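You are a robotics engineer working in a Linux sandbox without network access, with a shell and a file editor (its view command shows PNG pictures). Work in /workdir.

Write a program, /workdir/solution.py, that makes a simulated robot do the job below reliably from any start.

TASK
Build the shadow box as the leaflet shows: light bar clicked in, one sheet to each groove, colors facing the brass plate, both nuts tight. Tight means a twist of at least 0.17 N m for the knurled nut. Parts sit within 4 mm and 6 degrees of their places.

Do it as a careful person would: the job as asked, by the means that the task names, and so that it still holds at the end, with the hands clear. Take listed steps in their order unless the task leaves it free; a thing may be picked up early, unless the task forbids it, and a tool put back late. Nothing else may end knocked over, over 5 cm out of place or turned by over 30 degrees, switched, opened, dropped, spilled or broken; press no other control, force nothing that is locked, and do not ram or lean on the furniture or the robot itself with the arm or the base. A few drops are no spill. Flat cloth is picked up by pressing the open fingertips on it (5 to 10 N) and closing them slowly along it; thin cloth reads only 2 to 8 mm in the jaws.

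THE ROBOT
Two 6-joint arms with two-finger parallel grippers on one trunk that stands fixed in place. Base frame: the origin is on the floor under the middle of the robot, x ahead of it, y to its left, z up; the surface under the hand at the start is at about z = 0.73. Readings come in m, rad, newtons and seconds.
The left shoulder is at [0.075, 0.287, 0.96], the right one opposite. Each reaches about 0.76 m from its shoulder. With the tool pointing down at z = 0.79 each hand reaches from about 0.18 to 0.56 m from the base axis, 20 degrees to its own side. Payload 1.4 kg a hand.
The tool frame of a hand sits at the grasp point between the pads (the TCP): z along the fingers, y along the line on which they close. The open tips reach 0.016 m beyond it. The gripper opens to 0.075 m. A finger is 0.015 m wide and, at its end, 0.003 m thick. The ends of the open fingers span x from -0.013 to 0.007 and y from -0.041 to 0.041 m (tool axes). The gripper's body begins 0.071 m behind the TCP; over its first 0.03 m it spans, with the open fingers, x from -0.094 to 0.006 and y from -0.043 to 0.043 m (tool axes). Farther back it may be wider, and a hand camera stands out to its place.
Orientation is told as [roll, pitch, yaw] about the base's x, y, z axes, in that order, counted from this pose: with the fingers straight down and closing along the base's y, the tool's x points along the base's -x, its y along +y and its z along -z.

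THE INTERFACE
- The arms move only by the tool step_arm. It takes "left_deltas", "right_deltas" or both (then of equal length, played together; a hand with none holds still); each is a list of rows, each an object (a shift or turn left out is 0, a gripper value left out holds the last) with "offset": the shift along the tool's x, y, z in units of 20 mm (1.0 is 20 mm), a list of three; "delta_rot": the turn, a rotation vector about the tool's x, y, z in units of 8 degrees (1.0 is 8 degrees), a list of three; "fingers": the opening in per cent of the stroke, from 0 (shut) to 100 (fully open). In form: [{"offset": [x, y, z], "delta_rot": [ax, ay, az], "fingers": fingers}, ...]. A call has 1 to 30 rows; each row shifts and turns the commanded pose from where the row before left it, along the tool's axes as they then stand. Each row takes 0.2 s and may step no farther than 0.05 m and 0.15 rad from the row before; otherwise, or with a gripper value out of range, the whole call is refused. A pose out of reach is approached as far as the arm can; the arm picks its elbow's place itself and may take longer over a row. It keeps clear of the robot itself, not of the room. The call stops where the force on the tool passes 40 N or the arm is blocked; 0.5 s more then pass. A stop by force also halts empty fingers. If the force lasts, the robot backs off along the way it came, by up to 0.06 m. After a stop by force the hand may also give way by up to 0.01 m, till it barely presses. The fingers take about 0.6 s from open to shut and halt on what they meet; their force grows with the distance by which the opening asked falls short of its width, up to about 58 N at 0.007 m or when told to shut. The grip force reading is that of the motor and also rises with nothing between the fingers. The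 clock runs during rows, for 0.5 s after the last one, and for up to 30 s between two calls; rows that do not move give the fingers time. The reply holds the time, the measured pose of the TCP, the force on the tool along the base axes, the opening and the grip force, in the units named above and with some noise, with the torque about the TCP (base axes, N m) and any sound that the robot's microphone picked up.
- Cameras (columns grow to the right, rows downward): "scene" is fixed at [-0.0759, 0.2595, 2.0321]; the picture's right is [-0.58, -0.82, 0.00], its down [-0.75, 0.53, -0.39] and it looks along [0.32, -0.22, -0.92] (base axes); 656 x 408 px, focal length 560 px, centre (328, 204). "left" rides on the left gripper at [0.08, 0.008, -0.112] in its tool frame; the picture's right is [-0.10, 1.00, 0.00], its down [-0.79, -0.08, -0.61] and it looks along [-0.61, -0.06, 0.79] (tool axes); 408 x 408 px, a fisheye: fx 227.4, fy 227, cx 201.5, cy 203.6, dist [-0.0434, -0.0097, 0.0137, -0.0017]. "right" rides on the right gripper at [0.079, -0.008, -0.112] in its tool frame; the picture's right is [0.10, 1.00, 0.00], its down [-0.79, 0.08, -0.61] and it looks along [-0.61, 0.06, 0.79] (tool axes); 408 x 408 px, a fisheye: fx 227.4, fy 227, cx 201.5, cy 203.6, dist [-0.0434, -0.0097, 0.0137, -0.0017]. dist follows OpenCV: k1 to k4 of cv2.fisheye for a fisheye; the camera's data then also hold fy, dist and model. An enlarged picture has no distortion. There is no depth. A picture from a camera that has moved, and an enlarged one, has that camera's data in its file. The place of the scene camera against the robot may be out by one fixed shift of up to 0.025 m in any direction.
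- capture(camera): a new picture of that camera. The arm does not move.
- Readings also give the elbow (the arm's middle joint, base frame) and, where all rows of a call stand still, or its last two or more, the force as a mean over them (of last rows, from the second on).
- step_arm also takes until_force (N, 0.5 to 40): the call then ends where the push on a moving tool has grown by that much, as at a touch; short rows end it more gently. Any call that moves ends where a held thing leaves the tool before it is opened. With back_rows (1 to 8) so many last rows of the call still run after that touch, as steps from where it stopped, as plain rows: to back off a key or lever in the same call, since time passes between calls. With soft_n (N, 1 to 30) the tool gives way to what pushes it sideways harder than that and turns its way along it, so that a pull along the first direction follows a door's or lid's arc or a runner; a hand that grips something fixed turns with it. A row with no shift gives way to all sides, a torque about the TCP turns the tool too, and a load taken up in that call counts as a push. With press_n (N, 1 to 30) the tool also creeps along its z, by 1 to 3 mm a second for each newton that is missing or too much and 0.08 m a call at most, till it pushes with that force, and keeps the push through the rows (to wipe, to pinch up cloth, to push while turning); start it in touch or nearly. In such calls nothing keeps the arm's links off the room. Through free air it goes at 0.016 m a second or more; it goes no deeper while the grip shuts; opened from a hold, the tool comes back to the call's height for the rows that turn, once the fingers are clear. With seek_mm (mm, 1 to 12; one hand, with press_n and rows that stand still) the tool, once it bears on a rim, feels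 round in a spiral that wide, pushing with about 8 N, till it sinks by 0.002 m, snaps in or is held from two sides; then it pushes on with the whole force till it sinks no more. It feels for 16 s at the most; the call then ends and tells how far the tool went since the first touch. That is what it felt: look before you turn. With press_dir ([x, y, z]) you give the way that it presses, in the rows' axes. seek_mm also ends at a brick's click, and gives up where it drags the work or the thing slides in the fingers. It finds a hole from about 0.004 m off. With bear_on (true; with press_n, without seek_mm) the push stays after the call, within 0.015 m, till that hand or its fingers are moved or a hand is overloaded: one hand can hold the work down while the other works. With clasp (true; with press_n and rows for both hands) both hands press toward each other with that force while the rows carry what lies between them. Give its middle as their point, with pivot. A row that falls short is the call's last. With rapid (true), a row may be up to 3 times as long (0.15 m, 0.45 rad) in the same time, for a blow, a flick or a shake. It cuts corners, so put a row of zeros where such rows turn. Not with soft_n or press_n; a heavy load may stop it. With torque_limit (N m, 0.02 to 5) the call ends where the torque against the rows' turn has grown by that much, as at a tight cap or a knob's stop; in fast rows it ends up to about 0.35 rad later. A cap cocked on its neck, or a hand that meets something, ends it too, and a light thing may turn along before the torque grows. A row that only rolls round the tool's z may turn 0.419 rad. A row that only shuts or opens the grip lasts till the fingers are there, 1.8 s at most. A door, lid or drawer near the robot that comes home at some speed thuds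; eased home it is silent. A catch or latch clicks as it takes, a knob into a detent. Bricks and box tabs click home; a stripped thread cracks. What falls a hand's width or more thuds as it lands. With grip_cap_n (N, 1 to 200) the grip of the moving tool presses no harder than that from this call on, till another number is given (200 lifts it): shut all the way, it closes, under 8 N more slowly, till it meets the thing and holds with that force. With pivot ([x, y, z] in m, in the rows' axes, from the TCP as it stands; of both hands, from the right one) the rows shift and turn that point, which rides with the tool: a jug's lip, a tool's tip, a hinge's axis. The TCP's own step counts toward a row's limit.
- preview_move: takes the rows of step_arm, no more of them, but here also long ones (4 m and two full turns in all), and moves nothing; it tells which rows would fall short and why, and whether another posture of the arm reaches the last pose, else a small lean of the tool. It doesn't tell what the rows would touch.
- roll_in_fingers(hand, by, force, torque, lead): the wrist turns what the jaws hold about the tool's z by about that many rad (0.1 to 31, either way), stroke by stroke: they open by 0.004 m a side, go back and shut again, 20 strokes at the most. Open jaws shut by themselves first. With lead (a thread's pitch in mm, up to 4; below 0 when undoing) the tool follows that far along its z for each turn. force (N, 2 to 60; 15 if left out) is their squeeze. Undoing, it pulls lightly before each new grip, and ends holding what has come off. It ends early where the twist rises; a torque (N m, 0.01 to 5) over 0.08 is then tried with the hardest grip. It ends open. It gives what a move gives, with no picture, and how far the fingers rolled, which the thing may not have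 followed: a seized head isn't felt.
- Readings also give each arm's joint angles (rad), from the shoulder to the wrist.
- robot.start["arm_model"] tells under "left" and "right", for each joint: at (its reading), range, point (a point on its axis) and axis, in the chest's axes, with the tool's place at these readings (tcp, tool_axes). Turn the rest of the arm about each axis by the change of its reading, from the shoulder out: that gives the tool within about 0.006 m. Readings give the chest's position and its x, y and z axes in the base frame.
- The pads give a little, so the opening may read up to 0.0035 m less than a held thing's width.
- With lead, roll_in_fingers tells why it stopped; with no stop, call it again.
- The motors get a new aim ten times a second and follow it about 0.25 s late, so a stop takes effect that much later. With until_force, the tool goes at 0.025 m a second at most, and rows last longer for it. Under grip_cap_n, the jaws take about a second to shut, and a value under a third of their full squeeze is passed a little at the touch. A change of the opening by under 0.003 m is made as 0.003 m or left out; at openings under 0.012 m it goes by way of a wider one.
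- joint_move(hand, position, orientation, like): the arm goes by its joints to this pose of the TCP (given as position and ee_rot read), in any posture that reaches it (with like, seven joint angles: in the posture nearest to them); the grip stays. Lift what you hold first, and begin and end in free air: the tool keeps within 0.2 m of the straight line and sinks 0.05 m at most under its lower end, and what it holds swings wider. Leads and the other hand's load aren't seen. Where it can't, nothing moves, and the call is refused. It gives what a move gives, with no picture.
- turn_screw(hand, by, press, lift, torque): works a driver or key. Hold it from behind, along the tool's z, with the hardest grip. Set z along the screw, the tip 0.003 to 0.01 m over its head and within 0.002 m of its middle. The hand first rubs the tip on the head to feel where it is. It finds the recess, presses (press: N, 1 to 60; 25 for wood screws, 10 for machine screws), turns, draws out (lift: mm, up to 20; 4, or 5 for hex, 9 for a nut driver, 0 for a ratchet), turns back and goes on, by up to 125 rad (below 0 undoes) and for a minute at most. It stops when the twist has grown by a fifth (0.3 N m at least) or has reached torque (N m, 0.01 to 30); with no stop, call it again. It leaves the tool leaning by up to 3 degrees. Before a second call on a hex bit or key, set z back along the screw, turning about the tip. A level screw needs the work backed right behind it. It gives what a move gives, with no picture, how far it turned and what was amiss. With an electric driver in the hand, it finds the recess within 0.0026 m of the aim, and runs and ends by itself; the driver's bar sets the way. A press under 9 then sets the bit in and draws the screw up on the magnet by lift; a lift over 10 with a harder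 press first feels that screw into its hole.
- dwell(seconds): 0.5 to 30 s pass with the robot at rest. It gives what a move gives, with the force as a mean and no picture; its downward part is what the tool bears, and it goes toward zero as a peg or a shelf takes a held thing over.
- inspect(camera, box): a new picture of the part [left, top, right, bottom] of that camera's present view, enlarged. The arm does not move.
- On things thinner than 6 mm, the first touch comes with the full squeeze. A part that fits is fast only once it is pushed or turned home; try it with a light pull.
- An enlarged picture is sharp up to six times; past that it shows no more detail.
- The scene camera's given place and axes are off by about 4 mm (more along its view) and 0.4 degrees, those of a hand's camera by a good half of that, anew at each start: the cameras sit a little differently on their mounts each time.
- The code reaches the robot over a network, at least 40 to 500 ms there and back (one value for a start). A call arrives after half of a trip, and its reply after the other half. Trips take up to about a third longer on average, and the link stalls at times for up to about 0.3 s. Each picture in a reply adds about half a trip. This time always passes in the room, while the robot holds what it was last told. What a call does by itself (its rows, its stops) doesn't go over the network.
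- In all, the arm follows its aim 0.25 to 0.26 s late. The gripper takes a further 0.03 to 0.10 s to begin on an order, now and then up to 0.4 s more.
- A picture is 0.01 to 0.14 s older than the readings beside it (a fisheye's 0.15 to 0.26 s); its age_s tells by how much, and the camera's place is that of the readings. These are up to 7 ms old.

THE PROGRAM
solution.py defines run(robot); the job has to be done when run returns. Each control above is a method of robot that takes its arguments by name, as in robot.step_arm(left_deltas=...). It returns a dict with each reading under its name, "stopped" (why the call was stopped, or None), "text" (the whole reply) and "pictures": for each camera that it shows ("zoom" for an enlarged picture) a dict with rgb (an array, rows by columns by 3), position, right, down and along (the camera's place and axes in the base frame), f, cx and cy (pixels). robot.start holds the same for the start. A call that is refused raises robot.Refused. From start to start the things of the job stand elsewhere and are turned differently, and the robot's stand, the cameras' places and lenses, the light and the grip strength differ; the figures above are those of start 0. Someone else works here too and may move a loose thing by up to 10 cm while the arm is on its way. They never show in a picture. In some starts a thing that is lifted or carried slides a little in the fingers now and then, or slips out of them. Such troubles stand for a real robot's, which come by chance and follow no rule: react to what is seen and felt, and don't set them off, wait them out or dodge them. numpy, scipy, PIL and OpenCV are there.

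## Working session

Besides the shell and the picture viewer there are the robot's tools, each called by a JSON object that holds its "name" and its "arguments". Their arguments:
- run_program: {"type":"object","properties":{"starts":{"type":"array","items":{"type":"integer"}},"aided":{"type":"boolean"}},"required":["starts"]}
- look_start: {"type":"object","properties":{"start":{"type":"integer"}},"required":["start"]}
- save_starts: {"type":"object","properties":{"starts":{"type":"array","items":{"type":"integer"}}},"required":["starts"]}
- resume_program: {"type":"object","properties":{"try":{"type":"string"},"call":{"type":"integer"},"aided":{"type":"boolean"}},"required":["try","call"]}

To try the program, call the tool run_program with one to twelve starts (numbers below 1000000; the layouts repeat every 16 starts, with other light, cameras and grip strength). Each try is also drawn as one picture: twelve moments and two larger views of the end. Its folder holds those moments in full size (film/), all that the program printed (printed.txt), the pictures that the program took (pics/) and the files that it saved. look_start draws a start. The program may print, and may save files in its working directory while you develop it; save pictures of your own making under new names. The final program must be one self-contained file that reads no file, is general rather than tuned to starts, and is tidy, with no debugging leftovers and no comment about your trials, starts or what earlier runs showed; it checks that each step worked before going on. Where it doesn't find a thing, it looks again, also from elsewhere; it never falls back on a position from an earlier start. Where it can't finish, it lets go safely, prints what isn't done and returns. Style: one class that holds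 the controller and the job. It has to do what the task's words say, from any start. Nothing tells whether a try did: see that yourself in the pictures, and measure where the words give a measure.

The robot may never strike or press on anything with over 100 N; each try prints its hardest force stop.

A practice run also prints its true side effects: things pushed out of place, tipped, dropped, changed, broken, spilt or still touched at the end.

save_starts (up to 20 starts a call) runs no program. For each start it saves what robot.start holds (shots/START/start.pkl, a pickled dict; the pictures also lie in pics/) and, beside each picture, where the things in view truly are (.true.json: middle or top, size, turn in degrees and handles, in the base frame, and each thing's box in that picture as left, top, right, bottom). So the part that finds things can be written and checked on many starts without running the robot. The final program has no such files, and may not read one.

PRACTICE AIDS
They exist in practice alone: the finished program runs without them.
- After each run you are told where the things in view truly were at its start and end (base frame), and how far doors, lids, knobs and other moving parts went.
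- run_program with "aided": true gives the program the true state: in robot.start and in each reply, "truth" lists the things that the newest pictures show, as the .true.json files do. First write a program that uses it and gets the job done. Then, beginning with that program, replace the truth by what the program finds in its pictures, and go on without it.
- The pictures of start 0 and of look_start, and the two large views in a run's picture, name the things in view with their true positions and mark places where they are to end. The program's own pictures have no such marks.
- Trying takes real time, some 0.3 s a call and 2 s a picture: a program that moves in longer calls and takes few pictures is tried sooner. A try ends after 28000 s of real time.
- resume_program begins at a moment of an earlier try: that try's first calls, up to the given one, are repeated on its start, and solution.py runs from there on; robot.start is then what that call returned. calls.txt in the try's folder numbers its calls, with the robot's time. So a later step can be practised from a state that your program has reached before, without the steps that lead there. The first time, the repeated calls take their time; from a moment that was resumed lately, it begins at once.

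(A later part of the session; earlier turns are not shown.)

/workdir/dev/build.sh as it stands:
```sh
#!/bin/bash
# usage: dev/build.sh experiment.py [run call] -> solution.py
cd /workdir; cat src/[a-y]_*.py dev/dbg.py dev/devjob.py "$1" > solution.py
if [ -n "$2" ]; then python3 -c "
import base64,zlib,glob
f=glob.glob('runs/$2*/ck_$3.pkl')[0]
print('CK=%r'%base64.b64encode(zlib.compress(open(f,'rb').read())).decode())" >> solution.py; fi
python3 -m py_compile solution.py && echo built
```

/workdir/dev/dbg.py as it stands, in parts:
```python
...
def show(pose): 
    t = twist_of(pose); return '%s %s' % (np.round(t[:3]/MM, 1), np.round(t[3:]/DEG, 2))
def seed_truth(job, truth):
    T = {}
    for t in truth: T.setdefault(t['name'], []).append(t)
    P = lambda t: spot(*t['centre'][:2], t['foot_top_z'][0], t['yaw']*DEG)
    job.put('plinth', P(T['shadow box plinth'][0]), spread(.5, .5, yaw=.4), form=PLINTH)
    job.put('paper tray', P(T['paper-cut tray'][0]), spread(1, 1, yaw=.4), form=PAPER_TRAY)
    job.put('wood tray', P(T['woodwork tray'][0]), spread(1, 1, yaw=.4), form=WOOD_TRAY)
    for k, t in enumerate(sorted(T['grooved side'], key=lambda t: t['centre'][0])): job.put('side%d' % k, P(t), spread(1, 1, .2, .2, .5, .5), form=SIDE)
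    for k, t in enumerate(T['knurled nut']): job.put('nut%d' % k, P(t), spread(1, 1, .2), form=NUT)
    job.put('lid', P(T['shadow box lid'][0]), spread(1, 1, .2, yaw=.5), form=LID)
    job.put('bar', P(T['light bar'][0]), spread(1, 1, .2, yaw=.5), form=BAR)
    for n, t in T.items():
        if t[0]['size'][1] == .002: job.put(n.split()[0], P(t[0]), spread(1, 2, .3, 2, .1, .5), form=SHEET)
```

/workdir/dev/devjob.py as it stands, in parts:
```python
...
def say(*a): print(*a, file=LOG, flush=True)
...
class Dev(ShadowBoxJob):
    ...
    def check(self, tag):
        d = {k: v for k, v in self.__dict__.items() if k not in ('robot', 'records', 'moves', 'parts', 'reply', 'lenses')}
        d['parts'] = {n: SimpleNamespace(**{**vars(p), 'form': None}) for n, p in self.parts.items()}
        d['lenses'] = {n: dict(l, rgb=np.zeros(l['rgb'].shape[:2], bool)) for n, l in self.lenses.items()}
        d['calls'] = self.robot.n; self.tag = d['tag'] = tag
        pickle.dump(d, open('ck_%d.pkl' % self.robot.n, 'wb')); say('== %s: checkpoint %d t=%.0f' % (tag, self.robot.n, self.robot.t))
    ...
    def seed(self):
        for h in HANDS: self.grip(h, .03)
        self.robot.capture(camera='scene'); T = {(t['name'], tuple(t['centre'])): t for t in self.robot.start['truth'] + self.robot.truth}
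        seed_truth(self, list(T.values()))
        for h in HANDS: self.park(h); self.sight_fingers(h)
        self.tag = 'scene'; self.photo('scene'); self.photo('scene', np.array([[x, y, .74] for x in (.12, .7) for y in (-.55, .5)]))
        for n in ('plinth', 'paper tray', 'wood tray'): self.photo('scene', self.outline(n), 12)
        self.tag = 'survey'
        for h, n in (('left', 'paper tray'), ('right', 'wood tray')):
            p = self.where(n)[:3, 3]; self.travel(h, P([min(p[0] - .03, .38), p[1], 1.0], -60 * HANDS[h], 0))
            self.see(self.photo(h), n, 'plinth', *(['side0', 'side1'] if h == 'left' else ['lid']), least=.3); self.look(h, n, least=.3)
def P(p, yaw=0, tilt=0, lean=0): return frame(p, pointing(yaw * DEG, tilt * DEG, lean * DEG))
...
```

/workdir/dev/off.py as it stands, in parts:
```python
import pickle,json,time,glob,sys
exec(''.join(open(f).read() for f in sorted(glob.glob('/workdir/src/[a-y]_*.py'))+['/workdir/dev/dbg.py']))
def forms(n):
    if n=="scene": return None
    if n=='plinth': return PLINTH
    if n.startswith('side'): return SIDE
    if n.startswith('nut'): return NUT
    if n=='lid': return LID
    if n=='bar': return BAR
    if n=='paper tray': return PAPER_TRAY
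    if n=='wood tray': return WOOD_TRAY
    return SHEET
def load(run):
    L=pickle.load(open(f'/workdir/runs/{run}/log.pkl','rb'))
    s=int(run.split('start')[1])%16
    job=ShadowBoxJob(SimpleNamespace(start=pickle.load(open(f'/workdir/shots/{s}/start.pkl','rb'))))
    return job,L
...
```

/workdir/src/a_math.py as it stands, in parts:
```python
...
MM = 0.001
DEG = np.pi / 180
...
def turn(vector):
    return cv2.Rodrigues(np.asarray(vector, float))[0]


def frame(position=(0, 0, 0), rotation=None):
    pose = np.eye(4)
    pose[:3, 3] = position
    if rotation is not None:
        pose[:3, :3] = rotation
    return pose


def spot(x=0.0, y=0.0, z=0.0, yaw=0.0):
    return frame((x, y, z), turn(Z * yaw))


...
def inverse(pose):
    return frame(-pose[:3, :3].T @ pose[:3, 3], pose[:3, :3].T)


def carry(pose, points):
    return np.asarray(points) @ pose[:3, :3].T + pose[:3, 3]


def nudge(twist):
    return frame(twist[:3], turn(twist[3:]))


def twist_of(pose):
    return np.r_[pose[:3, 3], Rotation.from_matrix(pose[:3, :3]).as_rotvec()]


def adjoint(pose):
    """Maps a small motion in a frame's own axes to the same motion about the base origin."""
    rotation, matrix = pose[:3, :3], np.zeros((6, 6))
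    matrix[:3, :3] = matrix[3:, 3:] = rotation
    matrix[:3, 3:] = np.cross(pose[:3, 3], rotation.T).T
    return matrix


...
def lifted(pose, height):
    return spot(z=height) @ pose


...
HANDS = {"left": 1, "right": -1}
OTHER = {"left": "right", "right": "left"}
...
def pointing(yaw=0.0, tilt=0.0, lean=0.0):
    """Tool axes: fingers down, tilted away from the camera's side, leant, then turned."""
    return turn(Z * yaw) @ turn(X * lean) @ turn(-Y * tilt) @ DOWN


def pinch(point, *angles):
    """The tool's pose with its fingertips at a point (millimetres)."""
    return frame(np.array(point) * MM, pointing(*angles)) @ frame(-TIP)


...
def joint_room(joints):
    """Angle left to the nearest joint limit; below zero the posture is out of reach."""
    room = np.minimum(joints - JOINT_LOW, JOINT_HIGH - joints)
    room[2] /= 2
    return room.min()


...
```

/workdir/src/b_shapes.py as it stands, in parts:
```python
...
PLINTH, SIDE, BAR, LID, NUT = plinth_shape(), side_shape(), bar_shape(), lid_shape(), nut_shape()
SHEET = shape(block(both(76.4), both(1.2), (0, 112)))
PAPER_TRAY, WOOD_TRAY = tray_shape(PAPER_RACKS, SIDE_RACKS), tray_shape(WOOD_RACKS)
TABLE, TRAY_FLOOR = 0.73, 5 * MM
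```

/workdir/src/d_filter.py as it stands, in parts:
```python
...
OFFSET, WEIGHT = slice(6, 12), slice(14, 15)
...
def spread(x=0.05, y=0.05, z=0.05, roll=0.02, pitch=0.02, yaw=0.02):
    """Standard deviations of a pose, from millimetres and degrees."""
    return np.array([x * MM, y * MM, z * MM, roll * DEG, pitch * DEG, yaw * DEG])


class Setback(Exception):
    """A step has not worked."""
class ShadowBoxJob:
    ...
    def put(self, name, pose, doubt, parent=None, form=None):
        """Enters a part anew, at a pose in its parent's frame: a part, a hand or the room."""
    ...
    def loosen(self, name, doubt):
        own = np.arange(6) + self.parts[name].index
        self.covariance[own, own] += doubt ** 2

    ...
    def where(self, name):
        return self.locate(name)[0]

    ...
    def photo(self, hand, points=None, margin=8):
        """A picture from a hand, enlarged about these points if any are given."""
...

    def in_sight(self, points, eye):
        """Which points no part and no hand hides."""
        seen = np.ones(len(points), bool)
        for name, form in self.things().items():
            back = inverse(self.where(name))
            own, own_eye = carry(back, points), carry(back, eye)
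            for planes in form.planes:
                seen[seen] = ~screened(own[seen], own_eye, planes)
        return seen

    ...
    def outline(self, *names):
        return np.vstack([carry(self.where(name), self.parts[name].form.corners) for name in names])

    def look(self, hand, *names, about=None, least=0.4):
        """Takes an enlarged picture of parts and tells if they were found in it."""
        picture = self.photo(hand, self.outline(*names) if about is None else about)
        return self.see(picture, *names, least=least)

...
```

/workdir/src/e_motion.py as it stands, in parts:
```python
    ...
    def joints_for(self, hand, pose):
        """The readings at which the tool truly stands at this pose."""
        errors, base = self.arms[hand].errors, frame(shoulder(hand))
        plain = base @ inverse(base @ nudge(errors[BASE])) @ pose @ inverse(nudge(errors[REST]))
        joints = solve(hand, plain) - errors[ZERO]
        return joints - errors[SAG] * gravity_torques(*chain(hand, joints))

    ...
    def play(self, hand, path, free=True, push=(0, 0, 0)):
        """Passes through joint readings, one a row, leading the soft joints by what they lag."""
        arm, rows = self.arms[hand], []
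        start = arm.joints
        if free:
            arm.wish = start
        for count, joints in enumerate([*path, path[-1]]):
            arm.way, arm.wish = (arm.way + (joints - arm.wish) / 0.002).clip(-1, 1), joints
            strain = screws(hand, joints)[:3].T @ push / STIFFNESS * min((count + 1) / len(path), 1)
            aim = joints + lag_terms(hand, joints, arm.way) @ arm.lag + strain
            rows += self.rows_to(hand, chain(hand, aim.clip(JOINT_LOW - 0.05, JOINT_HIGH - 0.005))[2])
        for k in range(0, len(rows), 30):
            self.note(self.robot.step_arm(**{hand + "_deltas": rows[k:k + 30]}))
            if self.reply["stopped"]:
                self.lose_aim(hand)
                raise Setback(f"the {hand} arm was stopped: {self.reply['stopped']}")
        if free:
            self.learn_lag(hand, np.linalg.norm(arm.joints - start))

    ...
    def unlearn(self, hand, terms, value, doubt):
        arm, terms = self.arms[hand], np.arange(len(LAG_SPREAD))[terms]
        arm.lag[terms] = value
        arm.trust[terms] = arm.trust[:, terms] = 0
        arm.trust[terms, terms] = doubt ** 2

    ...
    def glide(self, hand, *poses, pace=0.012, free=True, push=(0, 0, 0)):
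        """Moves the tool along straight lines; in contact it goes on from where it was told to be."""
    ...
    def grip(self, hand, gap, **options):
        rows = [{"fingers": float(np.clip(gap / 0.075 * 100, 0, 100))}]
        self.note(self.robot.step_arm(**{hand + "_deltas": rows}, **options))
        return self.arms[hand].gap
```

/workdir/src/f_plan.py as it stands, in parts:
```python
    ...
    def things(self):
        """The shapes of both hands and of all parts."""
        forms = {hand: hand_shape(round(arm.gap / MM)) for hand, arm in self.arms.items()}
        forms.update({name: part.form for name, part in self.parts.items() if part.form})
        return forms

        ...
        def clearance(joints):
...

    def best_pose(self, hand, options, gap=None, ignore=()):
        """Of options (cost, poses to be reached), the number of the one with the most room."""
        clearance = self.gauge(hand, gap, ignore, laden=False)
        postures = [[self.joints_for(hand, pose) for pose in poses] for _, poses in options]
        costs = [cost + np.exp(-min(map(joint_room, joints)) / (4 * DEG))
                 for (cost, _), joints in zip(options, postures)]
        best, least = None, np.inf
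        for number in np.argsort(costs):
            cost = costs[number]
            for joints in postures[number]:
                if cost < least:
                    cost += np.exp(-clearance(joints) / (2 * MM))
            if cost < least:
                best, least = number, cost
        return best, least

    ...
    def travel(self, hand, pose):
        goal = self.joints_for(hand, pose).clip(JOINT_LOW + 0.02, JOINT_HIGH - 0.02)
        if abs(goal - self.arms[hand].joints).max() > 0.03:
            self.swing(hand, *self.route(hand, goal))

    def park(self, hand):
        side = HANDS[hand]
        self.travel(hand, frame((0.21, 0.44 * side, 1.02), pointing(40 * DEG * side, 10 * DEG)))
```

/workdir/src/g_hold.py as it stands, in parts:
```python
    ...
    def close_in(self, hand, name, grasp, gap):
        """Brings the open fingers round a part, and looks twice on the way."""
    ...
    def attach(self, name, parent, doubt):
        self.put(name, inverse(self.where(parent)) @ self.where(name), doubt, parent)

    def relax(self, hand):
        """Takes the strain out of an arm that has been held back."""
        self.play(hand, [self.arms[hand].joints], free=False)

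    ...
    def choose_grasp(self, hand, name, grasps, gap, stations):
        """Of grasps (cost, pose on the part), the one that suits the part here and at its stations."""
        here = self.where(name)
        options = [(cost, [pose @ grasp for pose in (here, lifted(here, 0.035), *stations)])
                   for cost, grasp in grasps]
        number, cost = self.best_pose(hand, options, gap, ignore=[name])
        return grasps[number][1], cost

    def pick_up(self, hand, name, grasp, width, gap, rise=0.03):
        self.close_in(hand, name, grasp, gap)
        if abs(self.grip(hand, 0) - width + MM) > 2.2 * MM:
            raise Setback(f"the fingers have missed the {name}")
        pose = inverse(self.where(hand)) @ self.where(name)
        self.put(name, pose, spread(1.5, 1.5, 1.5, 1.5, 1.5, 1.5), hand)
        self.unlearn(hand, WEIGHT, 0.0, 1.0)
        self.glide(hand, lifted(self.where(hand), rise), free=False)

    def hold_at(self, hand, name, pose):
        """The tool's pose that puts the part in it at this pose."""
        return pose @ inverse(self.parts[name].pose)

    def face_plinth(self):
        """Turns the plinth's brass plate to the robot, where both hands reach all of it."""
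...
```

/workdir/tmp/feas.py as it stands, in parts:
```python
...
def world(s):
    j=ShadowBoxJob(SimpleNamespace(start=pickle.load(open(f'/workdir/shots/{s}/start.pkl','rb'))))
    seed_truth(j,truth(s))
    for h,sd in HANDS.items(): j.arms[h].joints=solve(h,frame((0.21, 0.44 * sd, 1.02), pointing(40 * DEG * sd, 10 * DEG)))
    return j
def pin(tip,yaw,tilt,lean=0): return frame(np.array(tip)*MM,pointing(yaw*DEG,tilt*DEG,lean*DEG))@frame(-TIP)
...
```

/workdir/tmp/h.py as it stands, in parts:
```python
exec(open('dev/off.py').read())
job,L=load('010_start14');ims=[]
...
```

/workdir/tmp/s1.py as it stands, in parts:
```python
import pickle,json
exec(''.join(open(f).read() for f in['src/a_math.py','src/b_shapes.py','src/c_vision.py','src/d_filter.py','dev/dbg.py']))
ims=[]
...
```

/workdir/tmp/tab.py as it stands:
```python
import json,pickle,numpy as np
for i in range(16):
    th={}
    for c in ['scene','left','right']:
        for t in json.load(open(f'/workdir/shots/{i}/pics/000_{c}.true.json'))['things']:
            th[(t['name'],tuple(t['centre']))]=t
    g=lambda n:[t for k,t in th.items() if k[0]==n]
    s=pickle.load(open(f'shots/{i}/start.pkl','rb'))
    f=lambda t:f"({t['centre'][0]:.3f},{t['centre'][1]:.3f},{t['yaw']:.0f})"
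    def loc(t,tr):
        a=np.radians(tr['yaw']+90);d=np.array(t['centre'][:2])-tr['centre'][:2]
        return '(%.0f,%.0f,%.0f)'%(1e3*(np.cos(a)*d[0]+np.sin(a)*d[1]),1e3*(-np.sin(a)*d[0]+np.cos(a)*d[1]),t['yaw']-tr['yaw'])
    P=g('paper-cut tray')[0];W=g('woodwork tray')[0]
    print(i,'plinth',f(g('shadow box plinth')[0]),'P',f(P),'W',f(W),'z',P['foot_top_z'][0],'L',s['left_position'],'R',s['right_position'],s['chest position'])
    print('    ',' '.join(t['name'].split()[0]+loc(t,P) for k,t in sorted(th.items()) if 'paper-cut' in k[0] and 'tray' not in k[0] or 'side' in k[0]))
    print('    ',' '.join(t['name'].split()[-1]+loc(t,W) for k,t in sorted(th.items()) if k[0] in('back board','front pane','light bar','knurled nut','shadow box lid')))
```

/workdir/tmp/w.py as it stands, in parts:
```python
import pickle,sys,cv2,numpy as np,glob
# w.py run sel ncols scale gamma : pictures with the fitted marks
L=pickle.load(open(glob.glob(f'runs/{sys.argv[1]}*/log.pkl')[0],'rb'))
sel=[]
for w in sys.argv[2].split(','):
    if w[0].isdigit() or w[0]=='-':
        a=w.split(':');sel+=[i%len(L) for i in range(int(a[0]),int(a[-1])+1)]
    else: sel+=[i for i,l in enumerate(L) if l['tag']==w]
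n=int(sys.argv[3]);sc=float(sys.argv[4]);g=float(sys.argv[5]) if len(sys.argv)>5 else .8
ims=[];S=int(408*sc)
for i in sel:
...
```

```bash
cd /workdir; cat tmp/feas.py; echo; cat tmp/feas2.py; python3 tmp/tab.py | cut -c1-220 | head -20
```

```text
import sys;sys.path.insert(0,'dev')
from off import *
def truth(s):
    th={}
    for c in ['scene','left','right']:
        for t in json.load(open(f'/workdir/shots/{s}/pics/000_{c}.true.json'))['things']: th[(t['name'],tuple(t['centre']))]=t
    return list(th.values())
def world(s):
    j=ShadowBoxJob(SimpleNamespace(start=pickle.load(open(f'/workdir/shots/{s}/start.pkl','rb'))))
    seed_truth(j,truth(s))
    for h,sd in HANDS.items(): j.arms[h].joints=solve(h,frame((0.21, 0.44 * sd, 1.02), pointing(40 * DEG * sd, 10 * DEG)))
    return j
def pin(tip,yaw,tilt,lean=0): return frame(np.array(tip)*MM,pointing(yaw*DEG,tilt*DEG,lean*DEG))@frame(-TIP)
def rep(j,hand,name,params,stations,gap,pref=lambda p:0,ign=()):
    opts=[(pref(p),[s@pin(*p) for s in stations]) for p in params]
    t=time.time();k,c=j.best_pose(hand,opts,gap,ignore=[name,*ign]);cl=j.gauge(hand,gap,[name,*ign])
    qs=[j.joints_for(hand,p) for p in opts[k][1]]
    return '%s %s c%.2f room %s cl %s'%(name,params[k],c,[round(joint_room(q)/DEG) for q in qs],[round(cl(q)/MM) for q in qs])
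if __name__=='__main__':
  for s in map(int,sys.argv[1:]):
    j=world(s);tx=(j.where('paper tray')[0,3]+j.where('wood tray')[0,3])/2;my=(j.where('paper tray')[1,3]+j.where('wood tray')[1,3])/2
    PL=spot(max(.27,tx-.11),my,TABLE,-np.pi/2);j.put('plinth',PL,spread());print('---',s,PL[:2,3])
    j.put('side0',PL@spot(-.07825,0,.008),spread());j.put('side1',PL@spot(.07825,0,.008,np.pi),spread())
    for k,n in enumerate('back moon fir squirrel cat rabbit front'.split()):
        hand='right' if n in('back','front') else 'left'
        G=PL@spot(0,(3-k)*.014,.0255);W=j.where(n)
        params=[((x,0,100),0 if hand=='right' else 180,t,l) for x in(-30,-15,0,15,30) for t in(0,10,15,20,25,30,35,40) for l in (0,)]
        params=[(a,180 if hand=='right' else 0,c,d) for a,b,c,d in params]
        print(rep(j,hand,n,params,[W,lifted(W,.03),lifted(G,.122),G],.007,lambda p:abs(p[0][0])*.002))
        j.put(n,G,spread())

import sys;sys.path.insert(0,'tmp')
from feas import *
import off
for s in range(16):
    j=world(s);log=[]
    def drag(hand,name,grasp,wall,poses):
        qs=[j.joints_for(hand,p@grasp) for p in [j.where(name),*poses]]
        log.append('%s x%.2f %.0f->%.0f room %d'%(hand,poses[0][0,3],heading(poses[0])/DEG,heading(poses[-1])/DEG,min(map(joint_room,qs))/DEG));j.put(name,poses[-1],spread())
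    j.drag=drag;j.park=lambda h:None
    t=time.time()
    try: j.face_plinth()
    except Setback as e: log.append(str(e))
    print(s,log,round(time.time()-t,1))
0 plinth (0.324,-0.066,-170) P (0.310,0.240,-90) W (0.305,-0.327,-92) z 0.73 L [0.261, 0.0784, 1.0109] R [0.308, -0.3003, 1.0104] [0.0, 0.0001, 0.96]
     cat(126,38,0) fir(64,38,0) grooved(-75,-95,0) grooved(75,-95,0) moon(-61,38,0) rabbit(2,38,0) squirrel(-122,38,0)
     board(128,-1,0) pane(80,-0,0) nut(25,-101,180) nut(24,101,180) bar(24,-0,0) lid(-83,0,0)
1 plinth (0.403,-0.030,25) P (0.402,0.308,-87) W (0.410,-0.300,-90) z 0.73 L [0.2547, 0.4792, 0.9861] R [0.3164, -0.1096, 0.9563] [-0.0, -0.0001, 0.96]
     cat(126,38,0) fir(64,38,0) grooved(-75,-95,0) grooved(75,-95,0) moon(-61,38,0) rabbit(2,38,0) squirrel(-122,37,0)
     board(127,0,0) pane(77,0,0) nut(24,-101,180) nut(63,114,-51) bar(24,0,0) lid(-83,0,0)
2 plinth (0.332,-0.071,-37) P (0.360,0.240,-90) W (0.355,-0.355,-89) z 0.73 L [0.3258, 0.0788, 0.9567] R [0.3963, -0.2998, 0.9555] [0.0001, -0.0001, 0.96]
     cat(126,38,0) fir(64,38,0) grooved(-75,-95,0) grooved(75,-95,0) moon(-61,38,0) rabbit(2,38,0) squirrel(-122,38,0)
     board(126,-0,0) pane(76,-0,0) nut(20,99,49) nut(87,114,195) bar(24,-0,0) lid(-83,0,0)
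3 plinth (0.367,-0.042,25) P (0.410,0.240,-90) W (0.410,-0.350,-90) z 0.73 L [0.3222, 0.0887, 0.9569] R [0.3079, -0.1264, 0.9565] [-0.0001, 0.0001, 0.9599]
     cat(126,38,0) fir(64,38,0) grooved(-75,-95,0) grooved(75,-95,0) moon(-61,38,0) rabbit(2,38,0) squirrel(-122,38,0)
     board(129,0,0) pane(79,0,0) nut(24,-101,180) nut(93,114,-7) bar(24,0,0) lid(-83,0,0)
4 plinth (0.405,0.001,42) P (0.460,0.290,-90) W (0.460,-0.300,-90) z 0.73 L [0.3519, 0.1712, 0.9563] R [0.3025, -0.1323, 0.9804] [-0.0001, 0.0, 0.96]
     cat(126,38,0) fir(64,38,0) grooved(-75,-95,0) grooved(75,-95,0) moon(-61,38,0) rabbit(2,38,0) squirrel(-122,38,0)
     board(126,0,0) pane(76,0,0) nut(24,-101,180) nut(39,114,-15) bar(24,0,0) lid(-83,0,0)
5 plinth (0.320,-0.131,-32) P (0.360,0.190,-90) W (0.360,-0.400,-90) z 0.73 L [0.2716, 0.0369, 0.957] R [0.3962, -0.301, 0.9555] [0.0, -0.0, 0.9601]
     cat(126,38,0) fir(64,38,0) grooved(-75,-95,0) grooved(75,-95,0) moon(-61,38,0) rabbit(2,38,0) squirrel(-122,38,0)
     board(126,0,0) pane(76,0,0) nut(15,-114,104) nut(24,101,180) bar(24,0,0) lid(-83,0,0)
6 plinth (0.401,0.011,-28) P (0.410,0.290,-90) W (0.407,-0.302,-89) z 0.73 L [0.3057, 0.1341, 0.9789] R [0.2744, -0.4489, 1.0143] [0.0002, 0.0001, 0.9602]
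     cat(126,38,0) fir(64,38,0) grooved(-75,-95,0) grooved(75,-95,0) moon(-61,38,0) rabbit(2,38,0) squirrel(-122,38,0)
```

```bash
cd /workdir; cat > tmp/feas3.py <<'E'
import sys;sys.path.insert(0,'tmp')
from feas import *
for s in range(16):
    j=world(s);tx=(j.where('paper tray')[0,3]+j.where('wood tray')[0,3])/2;my=(j.where('paper tray')[1,3]+j.where('wood tray')[1,3])/2
    out=[]
    for yaw in(-90,-75,-60,-45):
        PL=spot(max(.28,tx-.11),my,TABLE,yaw*DEG);j.put('plinth',PL,spread())
        G1=PL@spot(.07825,0,.008,np.pi);G0=PL@spot(-.07825,0,.008)
        r=[]
        for G in(G1,G0):
          best=(-99,)
          for n in('side0','side1'):
            W=j.where(n)
            for y,w,t in product((-35,-20,20,35),(90,-90),(-10,0,10,20)):
                g=pin((0,y,117),w,t)
                m=min(joint_room(j.joints_for('left',p@g)) for p in(W,lifted(W,.03),lifted(G,.04),G))/DEG
                if m>best[0]:best=(round(m),n[-1],y,w,t)
          r.append(best)
        out.append('%d:%s %d'%(yaw,r[0],r[1][0]))
    print(s,round(tx,2),round(my,2),' '.join(out))
E
python3 tmp/feas3.py
```

```text
0 0.31 -0.04 -90:(13, '0', 35, 90, -10) 34 -75:(12, '0', -35, 90, -10) 33 -60:(5, '0', -35, 90, -10) 28 -45:(7, '1', 35, 90, 20) 26
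1 0.41 0.0 -90:(9, '0', 35, 90, -10) 31 -75:(17, '0', 20, 90, -10) 31 -60:(15, '0', -35, 90, -10) 30 -45:(13, '1', 35, 90, 20) 28
2 0.36 -0.06 -90:(14, '0', 35, 90, -10) 34 -75:(8, '0', -20, 90, -10) 33 -60:(-2, '0', -35, 90, -10) 27 -45:(3, '1', -20, 90, 20) 25
3 0.41 -0.05 -90:(11, '0', 35, 90, -10) 32 -75:(7, '0', 20, 90, -10) 32 -60:(-9, '0', -35, 90, -10) 27 -45:(-7, '0', 35, 90, 20) 25
4 0.46 -0.01 -90:(2, '0', 35, 90, -10) 32 -75:(10, '0', -20, 90, -10) 32 -60:(5, '0', -20, 90, -10) 32 -45:(-7, '0', -35, 90, -10) 26
5 0.36 -0.11 -90:(5, '0', 35, 90, -10) 34 -75:(-12, '0', -35, 90, -10) 28 -60:(-16, '0', 35, -90, -10) 23 -45:(-11, '0', -35, -90, -10) 20
6 0.41 -0.01 -90:(9, '0', 35, 90, -10) 32 -75:(16, '0', 20, 90, -10) 31 -60:(13, '0', -35, 90, -10) 29 -45:(11, '1', 35, 90, 20) 28
7 0.4 -0.09 -90:(8, '0', 35, 90, -10) 34 -75:(-11, '1', -35, 90, -10) 29 -60:(-16, '1', -35, 90, -10) 23 -45:(-11, '0', 35, 90, 20) 23
8 0.36 -0.05 -90:(13, '0', 35, 90, -10) 34 -75:(11, '0', 20, 90, -10) 33 -60:(4, '0', -35, 90, -10) 28 -45:(7, '0', 20, 90, 20) 26
9 0.31 0.0 -90:(11, '0', 35, 90, -10) 33 -75:(20, '0', 35, 90, -10) 31 -60:(16, '0', -35, 90, -10) 29 -45:(16, '0', 35, 90, 20) 26
10 0.46 -0.05 -90:(3, '0', 35, 90, -10) 33 -75:(-1, '0', 35, 90, -10) 32 -60:(-13, '0', -35, 90, -10) 27 -45:(-15, '1', 35, 90, 20) 23
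11 0.46 0.05 -90:(-1, '0', 35, 90, -10) 33 -75:(11, '0', 20, 90, -10) 33 -60:(17, '0', -35, 90, -10) 31 -45:(13, '0', -35, 90, -10) 29
12 0.51 -0.05 -90:(-6, '0', -20, 90, -10) 33 -75:(-11, '0', -20, 90, -10) 31 -60:(-18, '0', -20, 90, -10) 25 -45:(-23, '0', -35, 90, -10) 19
13 0.41 -0.11 -90:(3, '0', 35, 90, -10) 31 -75:(-13, '0', -35, 90, -10) 28 -60:(-18, '0', -35, 90, -10) 22 -45:(-14, '1', 20, 90, 20) 22
14 0.36 -0.0 -90:(12, '0', 35, 90, -10) 30 -75:(20, '0', 20, 90, -10) 30 -60:(15, '0', -35, 90, -10) 29 -45:(15, '1', 35, 90, 20) 28
15 0.36 -0.0 -90:(12, '0', 35, 90, -10) 30 -75:(20, '0', 20, 90, -10) 30 -60:(15, '0', -35, 90, -10) 29 -45:(15, '1', 35, 90, 20) 28
```

```bash
cd /workdir; grep -h "#" runs/016_start14/log.txt | grep -v "move#" | head; grep -h "heard" -r runs/01[4-7]*/log.txt | head -3; python3 - <<'E'
import pickle
L=pickle.load(open('runs/016_start14/log.pkl','rb'))
print(L[-1]['r'].keys()); print([l['pic']['rgb'].shape for l in L])
E
cat runs/016_start14/calls.txt | tail -8 | cut -c1-200; cat tmp/lf.py | head -30
```

```text
   #65 step_arm: heard: snap
   #65 step_arm: heard: snap
dict_keys(['stopped', 't', 'left_position', 'left_ee_rot', 'left_force', 'left_torque', 'left_finger_gap', 'left_grip_force', 'left_joint angles', 'left_elbow', 'right_position', 'right_ee_rot', 'right_force', 'right_torque', 'right_finger_gap', 'right_grip_force', 'right_joint angles', 'right_elbow', "right joints allow a turn about the tool's z of", 'chest position', 'chest axes'])
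[(408, 408, 3), (408, 408, 3), (408, 408, 3), (408, 408, 3), (408, 408, 3), (408, 408, 3), (408, 408, 3), (408, 408, 3), (408, 408, 3)]
65 100.7 s step_arm
66 101.8 s step_arm
67 103.0 s step_arm
68 103.2 s inspect
69 104.7 s step_arm
70 106.1 s step_arm
71 108.6 s step_arm
72 108.8 s inspect
import pickle,cv2,numpy as np
ims=[]
for s in range(8):
    L=pickle.load(open(f'runs/011_start{s}/log.pkl','rb'))
    l=[l for l in L if l['tag']=='leaflet'][0]
    im=l['pic']['rgb'][::-1,::-1,::-1]; print(im.shape)
    ims.append(cv2.resize(im,(480,480),interpolation=cv2.INTER_CUBIC))
cv2.imwrite('tmp/m.png',np.vstack([np.hstack(ims[:4]),np.hstack(ims[4:])]))
```

```bash
cd /workdir; python3 - <<'E'
import re
def sub(f,a,b,c=1):
    s=open(f).read(); assert a in s,(f,a); open(f,'w').write(s.replace(a,b,c))
sub('src/e_motion.py',"""            arm.wish = start
""","""            arm.wish, arm.way = start, np.zeros(6)
""")
sub('src/g_hold.py',"self.play(hand, [self.arms[hand].joints], free=False)","self.play(hand, [self.arms[hand].joints])")
s=open('src/g_hold.py').read()
a=s.index('    def pick_up');b=s.index('    def hold_at')
s=s[:a]+'''    def pick_up(self, hand, name, grasp, width, gap, rise):
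        self.close_in(hand, name, grasp, gap)
        if abs(self.grip(hand, 0) - width + MM) > 2.2 * MM:
            raise Setback(f"the fingers have missed the {name}")
        askew = twist_of(inverse(self.where(hand)) @ self.where(name) @ grasp)
        self.put(name, nudge(askew * (1, 0, 1, 0, 1, 0)) @ inverse(grasp), spread(), hand)
        self.loosen_in_hand(name, spread(1, 0.3, 1, 0.5, 1.5, 1))
        self.unlearn(hand, WEIGHT, 0.0, 1.0)
        self.relax(hand)
        self.glide(hand, lifted(self.where(hand), rise))

    def loosen_in_hand(self, name, doubt):
        part = self.parts[name]
        own, modes = slice(part.index, part.index + 6), adjoint(inverse(part.pose)) * doubt
        self.covariance[own, own] += modes @ modes.T

'''+s[b:]
open('src/g_hold.py','w').write(s)
sub('dev/dbg.py',"job.put('side%d' % k,","job.put(('near side', 'far side')[k],")
sub('dev/dbg.py',"job.put('nut%d' % k,","job.put(('first nut', 'second nut')[k],")
sub('dev/dbg.py',"job.put('bar',","job.put('light bar',")
sub('dev/dbg.py',"job.put(n.split()[0],","job.put(n.replace(' paper-cut', ''),")
sub('dev/devjob.py',"['side0', 'side1']","['near side', 'far side']")
s=open('dev/devjob.py').read()
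s=re.sub(r"    return dict\(plinth=PLINTH.*\n","    return PAPER_TRAY if n == 'paper tray' else WOOD_TRAY if n == 'wood tray' else dict(plinth=PLINTH, side=SIDE, nut=NUT, lid=LID, bar=BAR, scene=None).get(n.split()[-1], SHEET)\n",s)
s=s.replace("        self.tag = 'scene'; self.photo('scene'); self.photo('scene', np.array([[x, y, .74] for x in (.12, .7) for y in (-.55, .5)]))\n        for n in ('plinth', 'paper tray', 'wood tray'): self.photo('scene', self.outline(n), 12)\n","")
open('dev/devjob.py','w').write(s)
s=open('dev/off.py').read()
s=s.replace("    if n.startswith('side')","    if 'side' in n").replace("    if n.startswith('nut')","    if 'nut' in n").replace("if n=='bar'","if n.endswith('bar')")
open('dev/off.py','w').write(s)
E
cat > src/h_seat.py <<'E'

    # ------------------------------------------------------------ setting in

    def watch(self, hand, points, yaw):
        """Sets a free hand's camera where it sees some points from aside, best facing this way."""
        arm, options = self.arms[hand], []
        self.grip(hand, 0.075)
        for aside, tilt, distance in product(range(-60, 61, 20), (15, 30, 45), (0.23, 0.27, 0.32)):
            target = arm.mount[:3, 3] + distance * turn(-Y * 22 * DEG) @ Z
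            pose = frame(points.mean(0), pointing(yaw + aside * DEG, tilt * DEG)) @ frame(-target)
            if joint_room(self.joints_for(hand, pose)) > 0:
                hidden = 1 - self.in_sight(points, carry(pose, arm.mount[:3, 3]), hand).mean()
                options.append((2 * hidden + (aside / 70) ** 2 + 4 * distance + abs(tilt - 35) / 100, [pose]))
        self.travel(hand, options[self.best_pose(hand, options, spare=0.015)[0]][1][0])

    def built(self):
        """The plinth and the wooden parts on it."""
        return ["plinth"] + [name for name in self.load("plinth") if self.parts[name].form in (SIDE, LID)]

    def foot(self, name):
        corners = self.parts[name].form.corners
        return corners[corners[:, 2] < MM]

    def off_place(self, name, place):
        """How far a part's foot is beside and above its place on the plinth."""
        foot = self.foot(name)
        shifts = carry(inverse(self.where("plinth") @ place) @ self.where(name), foot) - foot
        return np.linalg.norm(shifts[:, :2], axis=1).max(), shifts[:, 2].mean()

    def over(self, name, place, height):
        """The tool's pose that holds a part over its place on the plinth."""
        return lifted(self.where("plinth") @ place, height) @ inverse(self.parts[name].pose)

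    def sight_load(self, hand, name, cameras):
        """Measures a held part against the plinth."""
        self.loosen_in_hand(name, spread(0.5, 0.1, 0.5, 0.2, 0.7, 0.2))
        self.loosen("plinth", spread(1, 1, yaw=0.5))
        middle = carry(self.where(name), self.foot(name)).mean(0)
        about = np.vstack([self.outline(name), middle + 0.06 * np.vstack([np.eye(3), -np.eye(3)])])
        for camera in cameras:
            if not self.look(camera, name, *self.built(), about=about):
                raise Setback(f"the {name} is not seen over the plinth")

    def stir(self, hand, name, place, height, radius):
        """Slides a part round on the rim of its opening, pressing lightly."""
        path, foot = [], np.linalg.norm(self.foot(name), axis=1).max()
        for k in range(1, 25):
            share = min(k / 16, (24 - k) / 4, 1)
            shift = spot(*(radius * share * turn(Z * k * np.pi / 3)[:2, 0]),
                         yaw=min(0.4 * radius / foot, DEG) * share * np.sin(k * 0.7))
            path.append(self.joints_for(hand, self.over(name, place @ shift, height)))
        self.play(hand, path, free=False)

    def enter(self, hand, name, place, rim, play, cameras):
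        """Brings a held part into an opening whose rim it meets at this height over its place."""
        for _ in range(6):
            self.glide(hand, self.over(name, place, rim + 6 * MM))
            self.sight_load(hand, name, cameras)
            for _ in range(4):
                self.glide(hand, self.over(name, place, rim + 2.5 * MM))
                if self.off_place(name, place)[0] < play:
                    break
            self.glide(hand, self.over(name, place, rim - 6 * MM), pace=2 * MM, free=False)
            if self.off_place(name, place)[1] > rim - 2 * MM:
                self.stir(hand, name, place, rim - 6 * MM, 2.5 * MM)
            if self.off_place(name, place)[1] < rim - 2 * MM:
                return
        raise Setback(f"the {name} does not go in")

    def bring(self, hand, name, place, rim, yaw):
        """Carries a part over its place, where the other hand watches it."""
        self.travel(hand, self.over(name, place, rim + 0.025))
        self.watch(OTHER[hand], carry(lifted(self.where("plinth") @ place, rim + 5 * MM), self.foot(name)), yaw)
        self.sight_load(hand, name, (hand, OTHER[hand]))

    def press(self, hand, name, place, force):
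        """Pushes a part down on its place and returns how high above it the part stays."""
        self.glide(hand, self.over(name, place, 0), pace=5 * MM, free=False)
        self.play(hand, [self.arms[hand].wish] * 3, free=False, push=-force * Z)
        return self.off_place(name, place)[1]

    def let_go(self, hand, name, gap, doubt, rise=0.03):
        self.relax(hand)
        self.attach(name, "plinth", doubt)
        self.grip(hand, gap)
        self.unlearn(hand, WEIGHT, 0.0, 0.3)
        self.glide(hand, lifted(self.where(hand), rise))
E
python3 - <<'E'
def sub(f,a,b,c=1):
    s=open(f).read(); assert a in s,(f,a); open(f,'w').write(s.replace(a,b,c))
import os;os.chdir('/workdir')
sub('src/d_filter.py','''    def in_sight(self, points, eye):
        """Which points no part and no hand hides."""
        seen = np.ones(len(points), bool)
        for name, form in self.things().items():
            back = inverse(self.where(name))
            own, own_eye = carry(back, points), carry(back, eye)
            for planes in form.planes:
''','''    def in_sight(self, points, eye, gone=None):
        """Which points no part and no hand hides."""
        seen = np.ones(len(points), bool)
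        for name, form in self.things().items():
            back = inverse(self.where(name))
            own, own_eye = carry(back, points), carry(back, eye)
            for planes in form.planes * (name != gone):
''')
sub('src/f_plan.py',"def best_pose(self, hand, options, gap=None, ignore=()):","def best_pose(self, hand, options, gap=None, ignore=(), spare=0.0):")
sub('src/f_plan.py',"np.exp(-clearance(joints) / (2 * MM))","np.exp((spare - clearance(joints)) / (2 * MM))")
E
grep -n "form in\|== *SIDE" src/*.py
```

```text
src/d_filter.py:158:        for name, form in self.things().items():
src/f_plan.py:19:        for name, form in self.things().items():
src/h_seat.py:18:        return ["plinth"] + [name for name in self.load("plinth") if self.parts[name].form in (SIDE, LID)]
```

```bash
cd /workdir; python3 - <<'E'
def sub(f,a,b,c=1):
    s=open(f).read(); assert a in s,(f,a); open(f,'w').write(s.replace(a,b,c))
sub('src/h_seat.py','if self.parts[name].form in (SIDE, LID)]','if name.endswith(("side", "lid"))]')
sub('src/h_seat.py','''    def let_go(self, hand, name, gap, doubt, rise=0.03):
        self.relax(hand)
        self.attach(name, "plinth", doubt)
        self.grip(hand, gap)
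        self.unlearn(hand, WEIGHT, 0.0, 0.3)
        self.glide(hand, lifted(self.where(hand), rise))
''','''    def let_go(self, hand, name, place, gap, doubt):
        self.relax(hand)
        self.put(name, place, doubt, "plinth")
        self.grip(hand, gap)
        self.unlearn(hand, WEIGHT, 0.0, 0.3)
        self.rise(hand, 0.04)
''')
sub('src/g_hold.py',"        self.glide(hand, lifted(self.where(hand), rise))\n","""        self.rise(hand, rise)

    def rise(self, hand, height):
        \"\"\"Goes straight up, as far as the arm reaches.\"\"\"
        poses = [lifted(self.where(hand), h) for h in np.arange(height, 0.015, -0.01)]
        self.glide(hand, next((p for p in poses if joint_room(self.joints_for(hand, p)) > 0.04), poses[-1]))
""")
E
cat > src/i_steps.py <<'E'

    # ------------------------------------------------------------ the leaflet's steps

    def on_plinth(self, place, *heights):
        return [lifted(self.where("plinth") @ place, height) for height in heights]

    def fit_bar(self):
        name, place = "light bar", spot(0, 35 * MM, 22 * MM)
        grasps = [(tilt / 50 + abs(x) / 500, pinch((x, 0, 7), yaw * DEG, tilt * DEG))
                  for x in (-20, 0, 20) for yaw in (0, 180) for tilt in (0, 10, 20)]
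        grasp, _ = self.choose_grasp("right", name, grasps, 16 * MM, self.on_plinth(place, 0, 0.03))
        self.pick_up("right", name, grasp, 8.6 * MM, 16 * MM, 0.04)
        self.bring("right", name, place, 4.5 * MM, -50 * DEG)
        self.enter("right", name, place, 4.5 * MM, 0.7 * MM, HANDS)
        for force in (8, 14, 20, 26, 32):
            self.press("right", name, place, force)
            if "heard" in self.reply["text"]:
                break
        self.sight_load("right", name, HANDS)
        self.let_go("right", name, place, 14 * MM, spread(0.3, 0.3, 1))

    def side_grasps(self, yaws):
        return [(abs(tilt) / 40, pinch((0, y * np.sign(yaw), 110), yaw * DEG, tilt * DEG))
                for y in (21,) for yaw in yaws for tilt in (-10, 0, 10, 20)]

    def fit_side(self, hand, name, place, yaw):
        grasp, _ = self.choose_grasp(hand, name, self.side_grasps([yaw]), 26 * MM, self.on_plinth(place, 0, 0.045))
        self.pick_up(hand, name, grasp, 14 * MM, 26 * MM, 0.05)
        self.bring(hand, name, place, 18 * MM, 60 * DEG * HANDS[hand])
        self.enter(hand, name, place, 18 * MM, 0.7 * MM, HANDS)
        for force in (4, 10, 20):
            if self.press(hand, name, place, force) < 1.5 * MM:
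                break
        self.sight_load(hand, name, HANDS)
        self.let_go(hand, name, place, 21 * MM, spread(0.3, 0.3, 0.3, 0.2, 0.7, 0.2))
E
cat > dev/e14.py <<'E'
def rel(j,name,goal): return show(inverse(j.where('plinth')@goal)@j.where(name))
_off=ShadowBoxJob.off_place
def off(j,name,place): say('   off',name,rel(j,name,place)); return _off(j,name,place)
Dev.off_place=off
def body(j):
    j.seed();j.face_plinth();j.check('turned')
    j.fit_bar();j.park('right');j.check('bar')
    j.fit_side('left','near side',spot(-78.25*MM,0,8*MM),90);j.check('side')
    j.photo('right',j.outline('plinth'))
E
dev/build.sh dev/e14.py; grep -n "pinch(" dev/e12.py src/g_hold.py | head -3
```

```text
built
dev/e12.py:4:    grasps=[(abs(t)*.02+abs(x)*.002,pinch((x,0,7),y*DEG,t*DEG)) for x in(-20,0,20) for y in(0,180) for t in(0,10,20)]
src/g_hold.py:81:                    grasp = pinch((-20 * side, 50.8, 21.5), np.pi / 2 * (1 - side))
```

{"name": "run_program", "arguments": {"starts": [14], "aided": true}}

```text
start 14: the program ran to its end; ended at 108 s after 57 calls; force stops 0; side effects: shadow light is still touched; picture: runs/018_start14/film.png
truly, at the start (base frame, m): shadow box plinth middle [0.379, -0.006, 0.813], turned 175.0 degrees; grooved side middle [0.284, 0.189, 0.801], turned -89.0 degrees; grooved side middle [0.434, 0.192, 0.801], turned -89.0 degrees; rabbit paper-cut middle [0.359, 0.323, 0.791], turned -89.0 degrees; cat paper-cut middle [0.483, 0.326, 0.791], turned -89.0 degrees; squirrel paper-cut middle [0.235, 0.32, 0.791], turned -89.0 degrees; fir paper-cut middle [0.421, 0.324, 0.791], turned -89.0 degrees; moon paper-cut middle [0.296, 0.322, 0.791], turned -89.0 degrees; front pane middle [0.433, -0.289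, 0.791], turned -90.0 degrees; back board middle [0.483, -0.289, 0.791], turned -90.0 degrees; shadow box lid middle [0.271, -0.289, 0.753], turned -90.0 degrees; light bar middle [0.378, -0.289, 0.744], turned -90.0 degrees; knurled nut middle [0.43, -0.178, 0.742], turned 145.0 degrees; knurled nut middle [0.378, -0.39, 0.742], turned 90.0 degrees; woodwork tray middle [0.354, -0.289, 0.742], turned -90.0 degrees; paper-cut tray middle [0.357, 0.285, 0.742], turned -89.0 degrees
truly, at the end (base frame, m): shadow box plinth middle [0.286, -0.002, 0.813], turned -90.0 degrees; grooved side middle [0.284, 0.189, 0.801], turned -89.0 degrees; grooved side middle [0.434, 0.192, 0.801], turned -89.0 degrees; rabbit paper-cut middle [0.359, 0.323, 0.791], turned -89.0 degrees; cat paper-cut middle [0.483, 0.326, 0.791], turned -89.0 degrees; squirrel paper-cut middle [0.235, 0.32, 0.791], turned -89.0 degrees; fir paper-cut middle [0.421, 0.324, 0.791], turned -89.0 degrees; moon paper-cut middle [0.296, 0.322, 0.791], turned -89.0 degrees; front pane middle [0.433, -0.289, 0.791], turned -90.0 degrees; back board middle [0.483, -0.289, 0.791], turned -90.0 degrees; shadow box lid middle [0.271, -0.289, 0.753], turned -90.0 degrees; light bar middle [0.319, -0.003, 0.771], turned -90.0 degrees; knurled nut middle [0.43, -0.178, 0.742], turned 145.0 degrees; knurled nut middle [0.378, -0.39, 0.742], turned 90.0 degrees; paper-cut tray middle [0.357, 0.285, 0.742], turned -89.0 degrees; woodwork tray middle [0.354, -0.289, 0.742], turned -90.0 degrees
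, name, place, 4.5 * MM, 0.7 * MM, HANDS)
    ~~~~~~~~~~^^^^^^^^^^^^^^^^^^^^^^^^^^^^^^^^^^^^^^^^^^^^^^^^^
  File "solution.py", line 1052, in enter
    self.sight_load(hand, name, cameras)
    ~~~~~~~~~~~~~~~^^^^^^^^^^^^^^^^^^^^^
  File "solution.py", line 1036, in sight_load
    raise Setback(f"the {name} is not seen over the plinth")
<run_path>.Setback: the light bar is not seen over the plinth
```

```bash
cd /workdir; cut -c1-230 runs/018_start14/log.txt | grep -v "^  File\|^    [~s]" | tail -52; python3 tmp/w.py 018 -4:-1 4 1
```

```text
 move#13 right rows 15 at [ 0.32 -0.29  1.  ] lag [-0.2  0.9  0.1 -0.3  0.   0.1] F [-1.   0.1 -0.4]
 see[4] right q0.81 n449 s1.4 wood tray [-10.    3.8  -1.7] [0.6  1.24 2.01]; plinth [  6.  -10.7   4.6] [-1.28  0.49  1.75]; lid [-7.3  4.  -2.6] [0.6  1.24 2.03]
 see[5] right q0.91 n316 s1.4 wood tray [-0.3 -0.1  0.2] [ 0.06 -0.02  0.03]
 move#16 left rows 15 at [0.21 0.44 1.02] lag [-0.5 -0.9 -0.4 -0.4  0.3  0.3] F [ 1.   0.5 -0.5]
 grip right 28.0 -> 27.5 (0 N)
 move#18 right rows 21 at [ 0.36 -0.05  0.8 ] lag [ 2.   2.   0.6  0.5 -0.5 -0.1] F [-0.4 -1.3  0.2]
 see[6] right q0.86 n257 s1.3 plinth [ 0.7 -4.9  2.2] [-0.46 -0.1  -0.07]
 move#20 right rows 6 at [ 0.35 -0.05  0.79] lag [-2.1 -1.9 -1.9 -0.5  0.3  0.1] F [0.8 0.3 1.3]
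 see[7] right q0.88 n367 s0.8 plinth [ 0.4  0.2 -0.3] [-0.04 -0.05 -0.02]
 move#22 right rows 7 at [ 0.35 -0.05  0.77] lag [-0.2 -0.6  0.4 -0.1  0.2 -0. ] F [-0.2  0.1  1.2]
 grip right 0.0 -> 21.8 (54 N)
 move#25 right rows 49 at [ 0.35 -0.02  0.77] lag [16.3  4.8  2.8  1.  -3.7 -0.3] F [ 4.4  1.  -1. ]
 move#26 right rows 1 at [ 0.35 -0.02  0.77] lag [ 1.9 -0.  -0.6  0.  -0.4 -0.1] F [ 1.  -0.3 -0.9]
 grip right 27.5 -> 27.8 (0 N)
 move#28 right rows 7 at [ 0.35 -0.02  0.8 ] lag [ 0.3 -1.  -0.1 -0.1 -0.   0. ] F [-0.3  0.7 -0.8]
 see[8] right q0.91 n261 s1.8 plinth [ 0.1 -0.7  0.3] [-0.14  0.59 -0.2 ]
 grip right 28.0 -> 27.8 (0 N)
 move#31 right rows 4 at [ 0.35 -0.02  0.8 ] lag [-1.5 -1.4 -2.3 -0.3  0.3  0.3] F [-2.6 -3.3  0.5]
 see[9] right q0.89 n244 s0.6 plinth [ 1.5  0.4 -0.2] [-0.    0.06 -0.07]
 move#33 right rows 5 at [ 0.35 -0.02  0.79] lag [-0.1 -0.3  0.5 -0.  -0.1 -0. ] F [-0.2  0.9  0.6]
 see[10] right q0.91 n349 s0.9 plinth [-0.5  0.4 -0.2] [-0.02  0.05 -0.08]
 move#35 right rows 7 at [ 0.35 -0.02  0.77] lag [-0.3  0.4  0.9 -0.  -0.   0.1] F [0.6 0.6 2.8]
 grip right 0.0 -> 21.8 (55 N)
 move#37 right rows 16 at [ 0.34 -0.02  0.77] lag [ 6.3  2.7  2.3  1.  -1.2  0. ] F [ 3.4  1.4 -1.4]
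 move#38 right rows 1 at [ 0.34 -0.02  0.77] lag [ 1.2 -1.9 -0.4 -0.1  0.  -0.2] F [-0.4 -1.6 -0.8]
 grip right 27.5 -> 27.8 (0 N)
 move#40 right rows 7 at [ 0.34 -0.02  0.8 ] lag [ 0.4 -1.1 -1.3 -0.1  0.1 -0.1] F [-0.5  0.3 -0.9]
 see[11] right q0.90 n265 s0.6 plinth [-0.4 -0.3  0.3] [-0.01  0.07 -0.15]
== turned: checkpoint 41 t=75
 grip right 16.0 -> 15.7 (0 N)
 move#43 right rows 15 at [ 0.38 -0.31  0.79] lag [ 2.3 -0.5  0.7 -0.5 -0.1  0.2] F [-0.6 -0.2  1.3]
 see[12] right q0.89 n345 s1.3 light bar [ 2.1 -0.4  0. ] [ 0.33  0.   -0.1 ]
 move#45 right rows 6 at [ 0.38 -0.31  0.78] lag [-0.  -0.  -0.2 -0.1 -0.1 -0. ] F [-0.6  0.3  1.3]
 see[13] right q0.77 n342 s0.3 light bar [-0.  -0.1 -0.1] [ 0.02 -0.01 -0.07]
 move#47 right rows 7 at [ 0.38 -0.31  0.76] lag [ 0.8  0.2  0.2 -0.1 -0.   0. ] F [ 0.4 -0.8  1. ]
 grip right 0.0 -> 7.7 (54 N)
 move#49 right rows 1 at [ 0.38 -0.31  0.76] lag [ 0.1  0.5  0.3 -0.1 -0.   0.1] F [-1.  -0.4 -0.1]
 move#50 right rows 8 at [ 0.38 -0.31  0.8 ] lag [-0.5 -0.5 -1.3  0.  -0.   0. ] F [-1.1  0.6 -2. ]
 move#51 right rows 16 at [ 0.32 -0.02  0.8 ] lag [-3.1 -1.7 -1.2  0.1  0.5  0.2] F [-1.2 -1.7  0.1]
 grip left 75.0 -> 74.9 (0 N)
 move#53 left rows 24 at [0.32 0.16 0.86] lag [ 1.5 -0.3 -0.8  0.4 -0.3 -0.2] F [0.2 0.4 1. ]
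 see[14] right q0.85 n320 s1.5 light bar [ 0.2 -0.1  0. ] [ 0.27 -0.17  0.15]; plinth [-1.2 -1.3 -0.4] [-0.06  0.01  0.16]
 see[15] left q0.58 n13 s0.6 light bar [ 0.4  2.6 -0.1] [ 0.18 -0.02  0.05]; plinth [ 0.5  2.7 -0.2] [ 0.18 -0.01  0.05]
 move#56 right rows 6 at [ 0.32 -0.02  0.79] lag [-1.1 -2.4 -0.4 -0.3  0.3 -0.2] F [-0.6 -1.  -0.4]
 see[16] left q0.00 n0 s0.0 FAIL light bar [-0.  0.  0.] [ 0.  0. -0.]; plinth [-0.  0. -0.] [-0. -0.  0.]
Traceback (most recent call last):
<run_path>.Setback: the light bar is not seen over the plinth
end t=107
```

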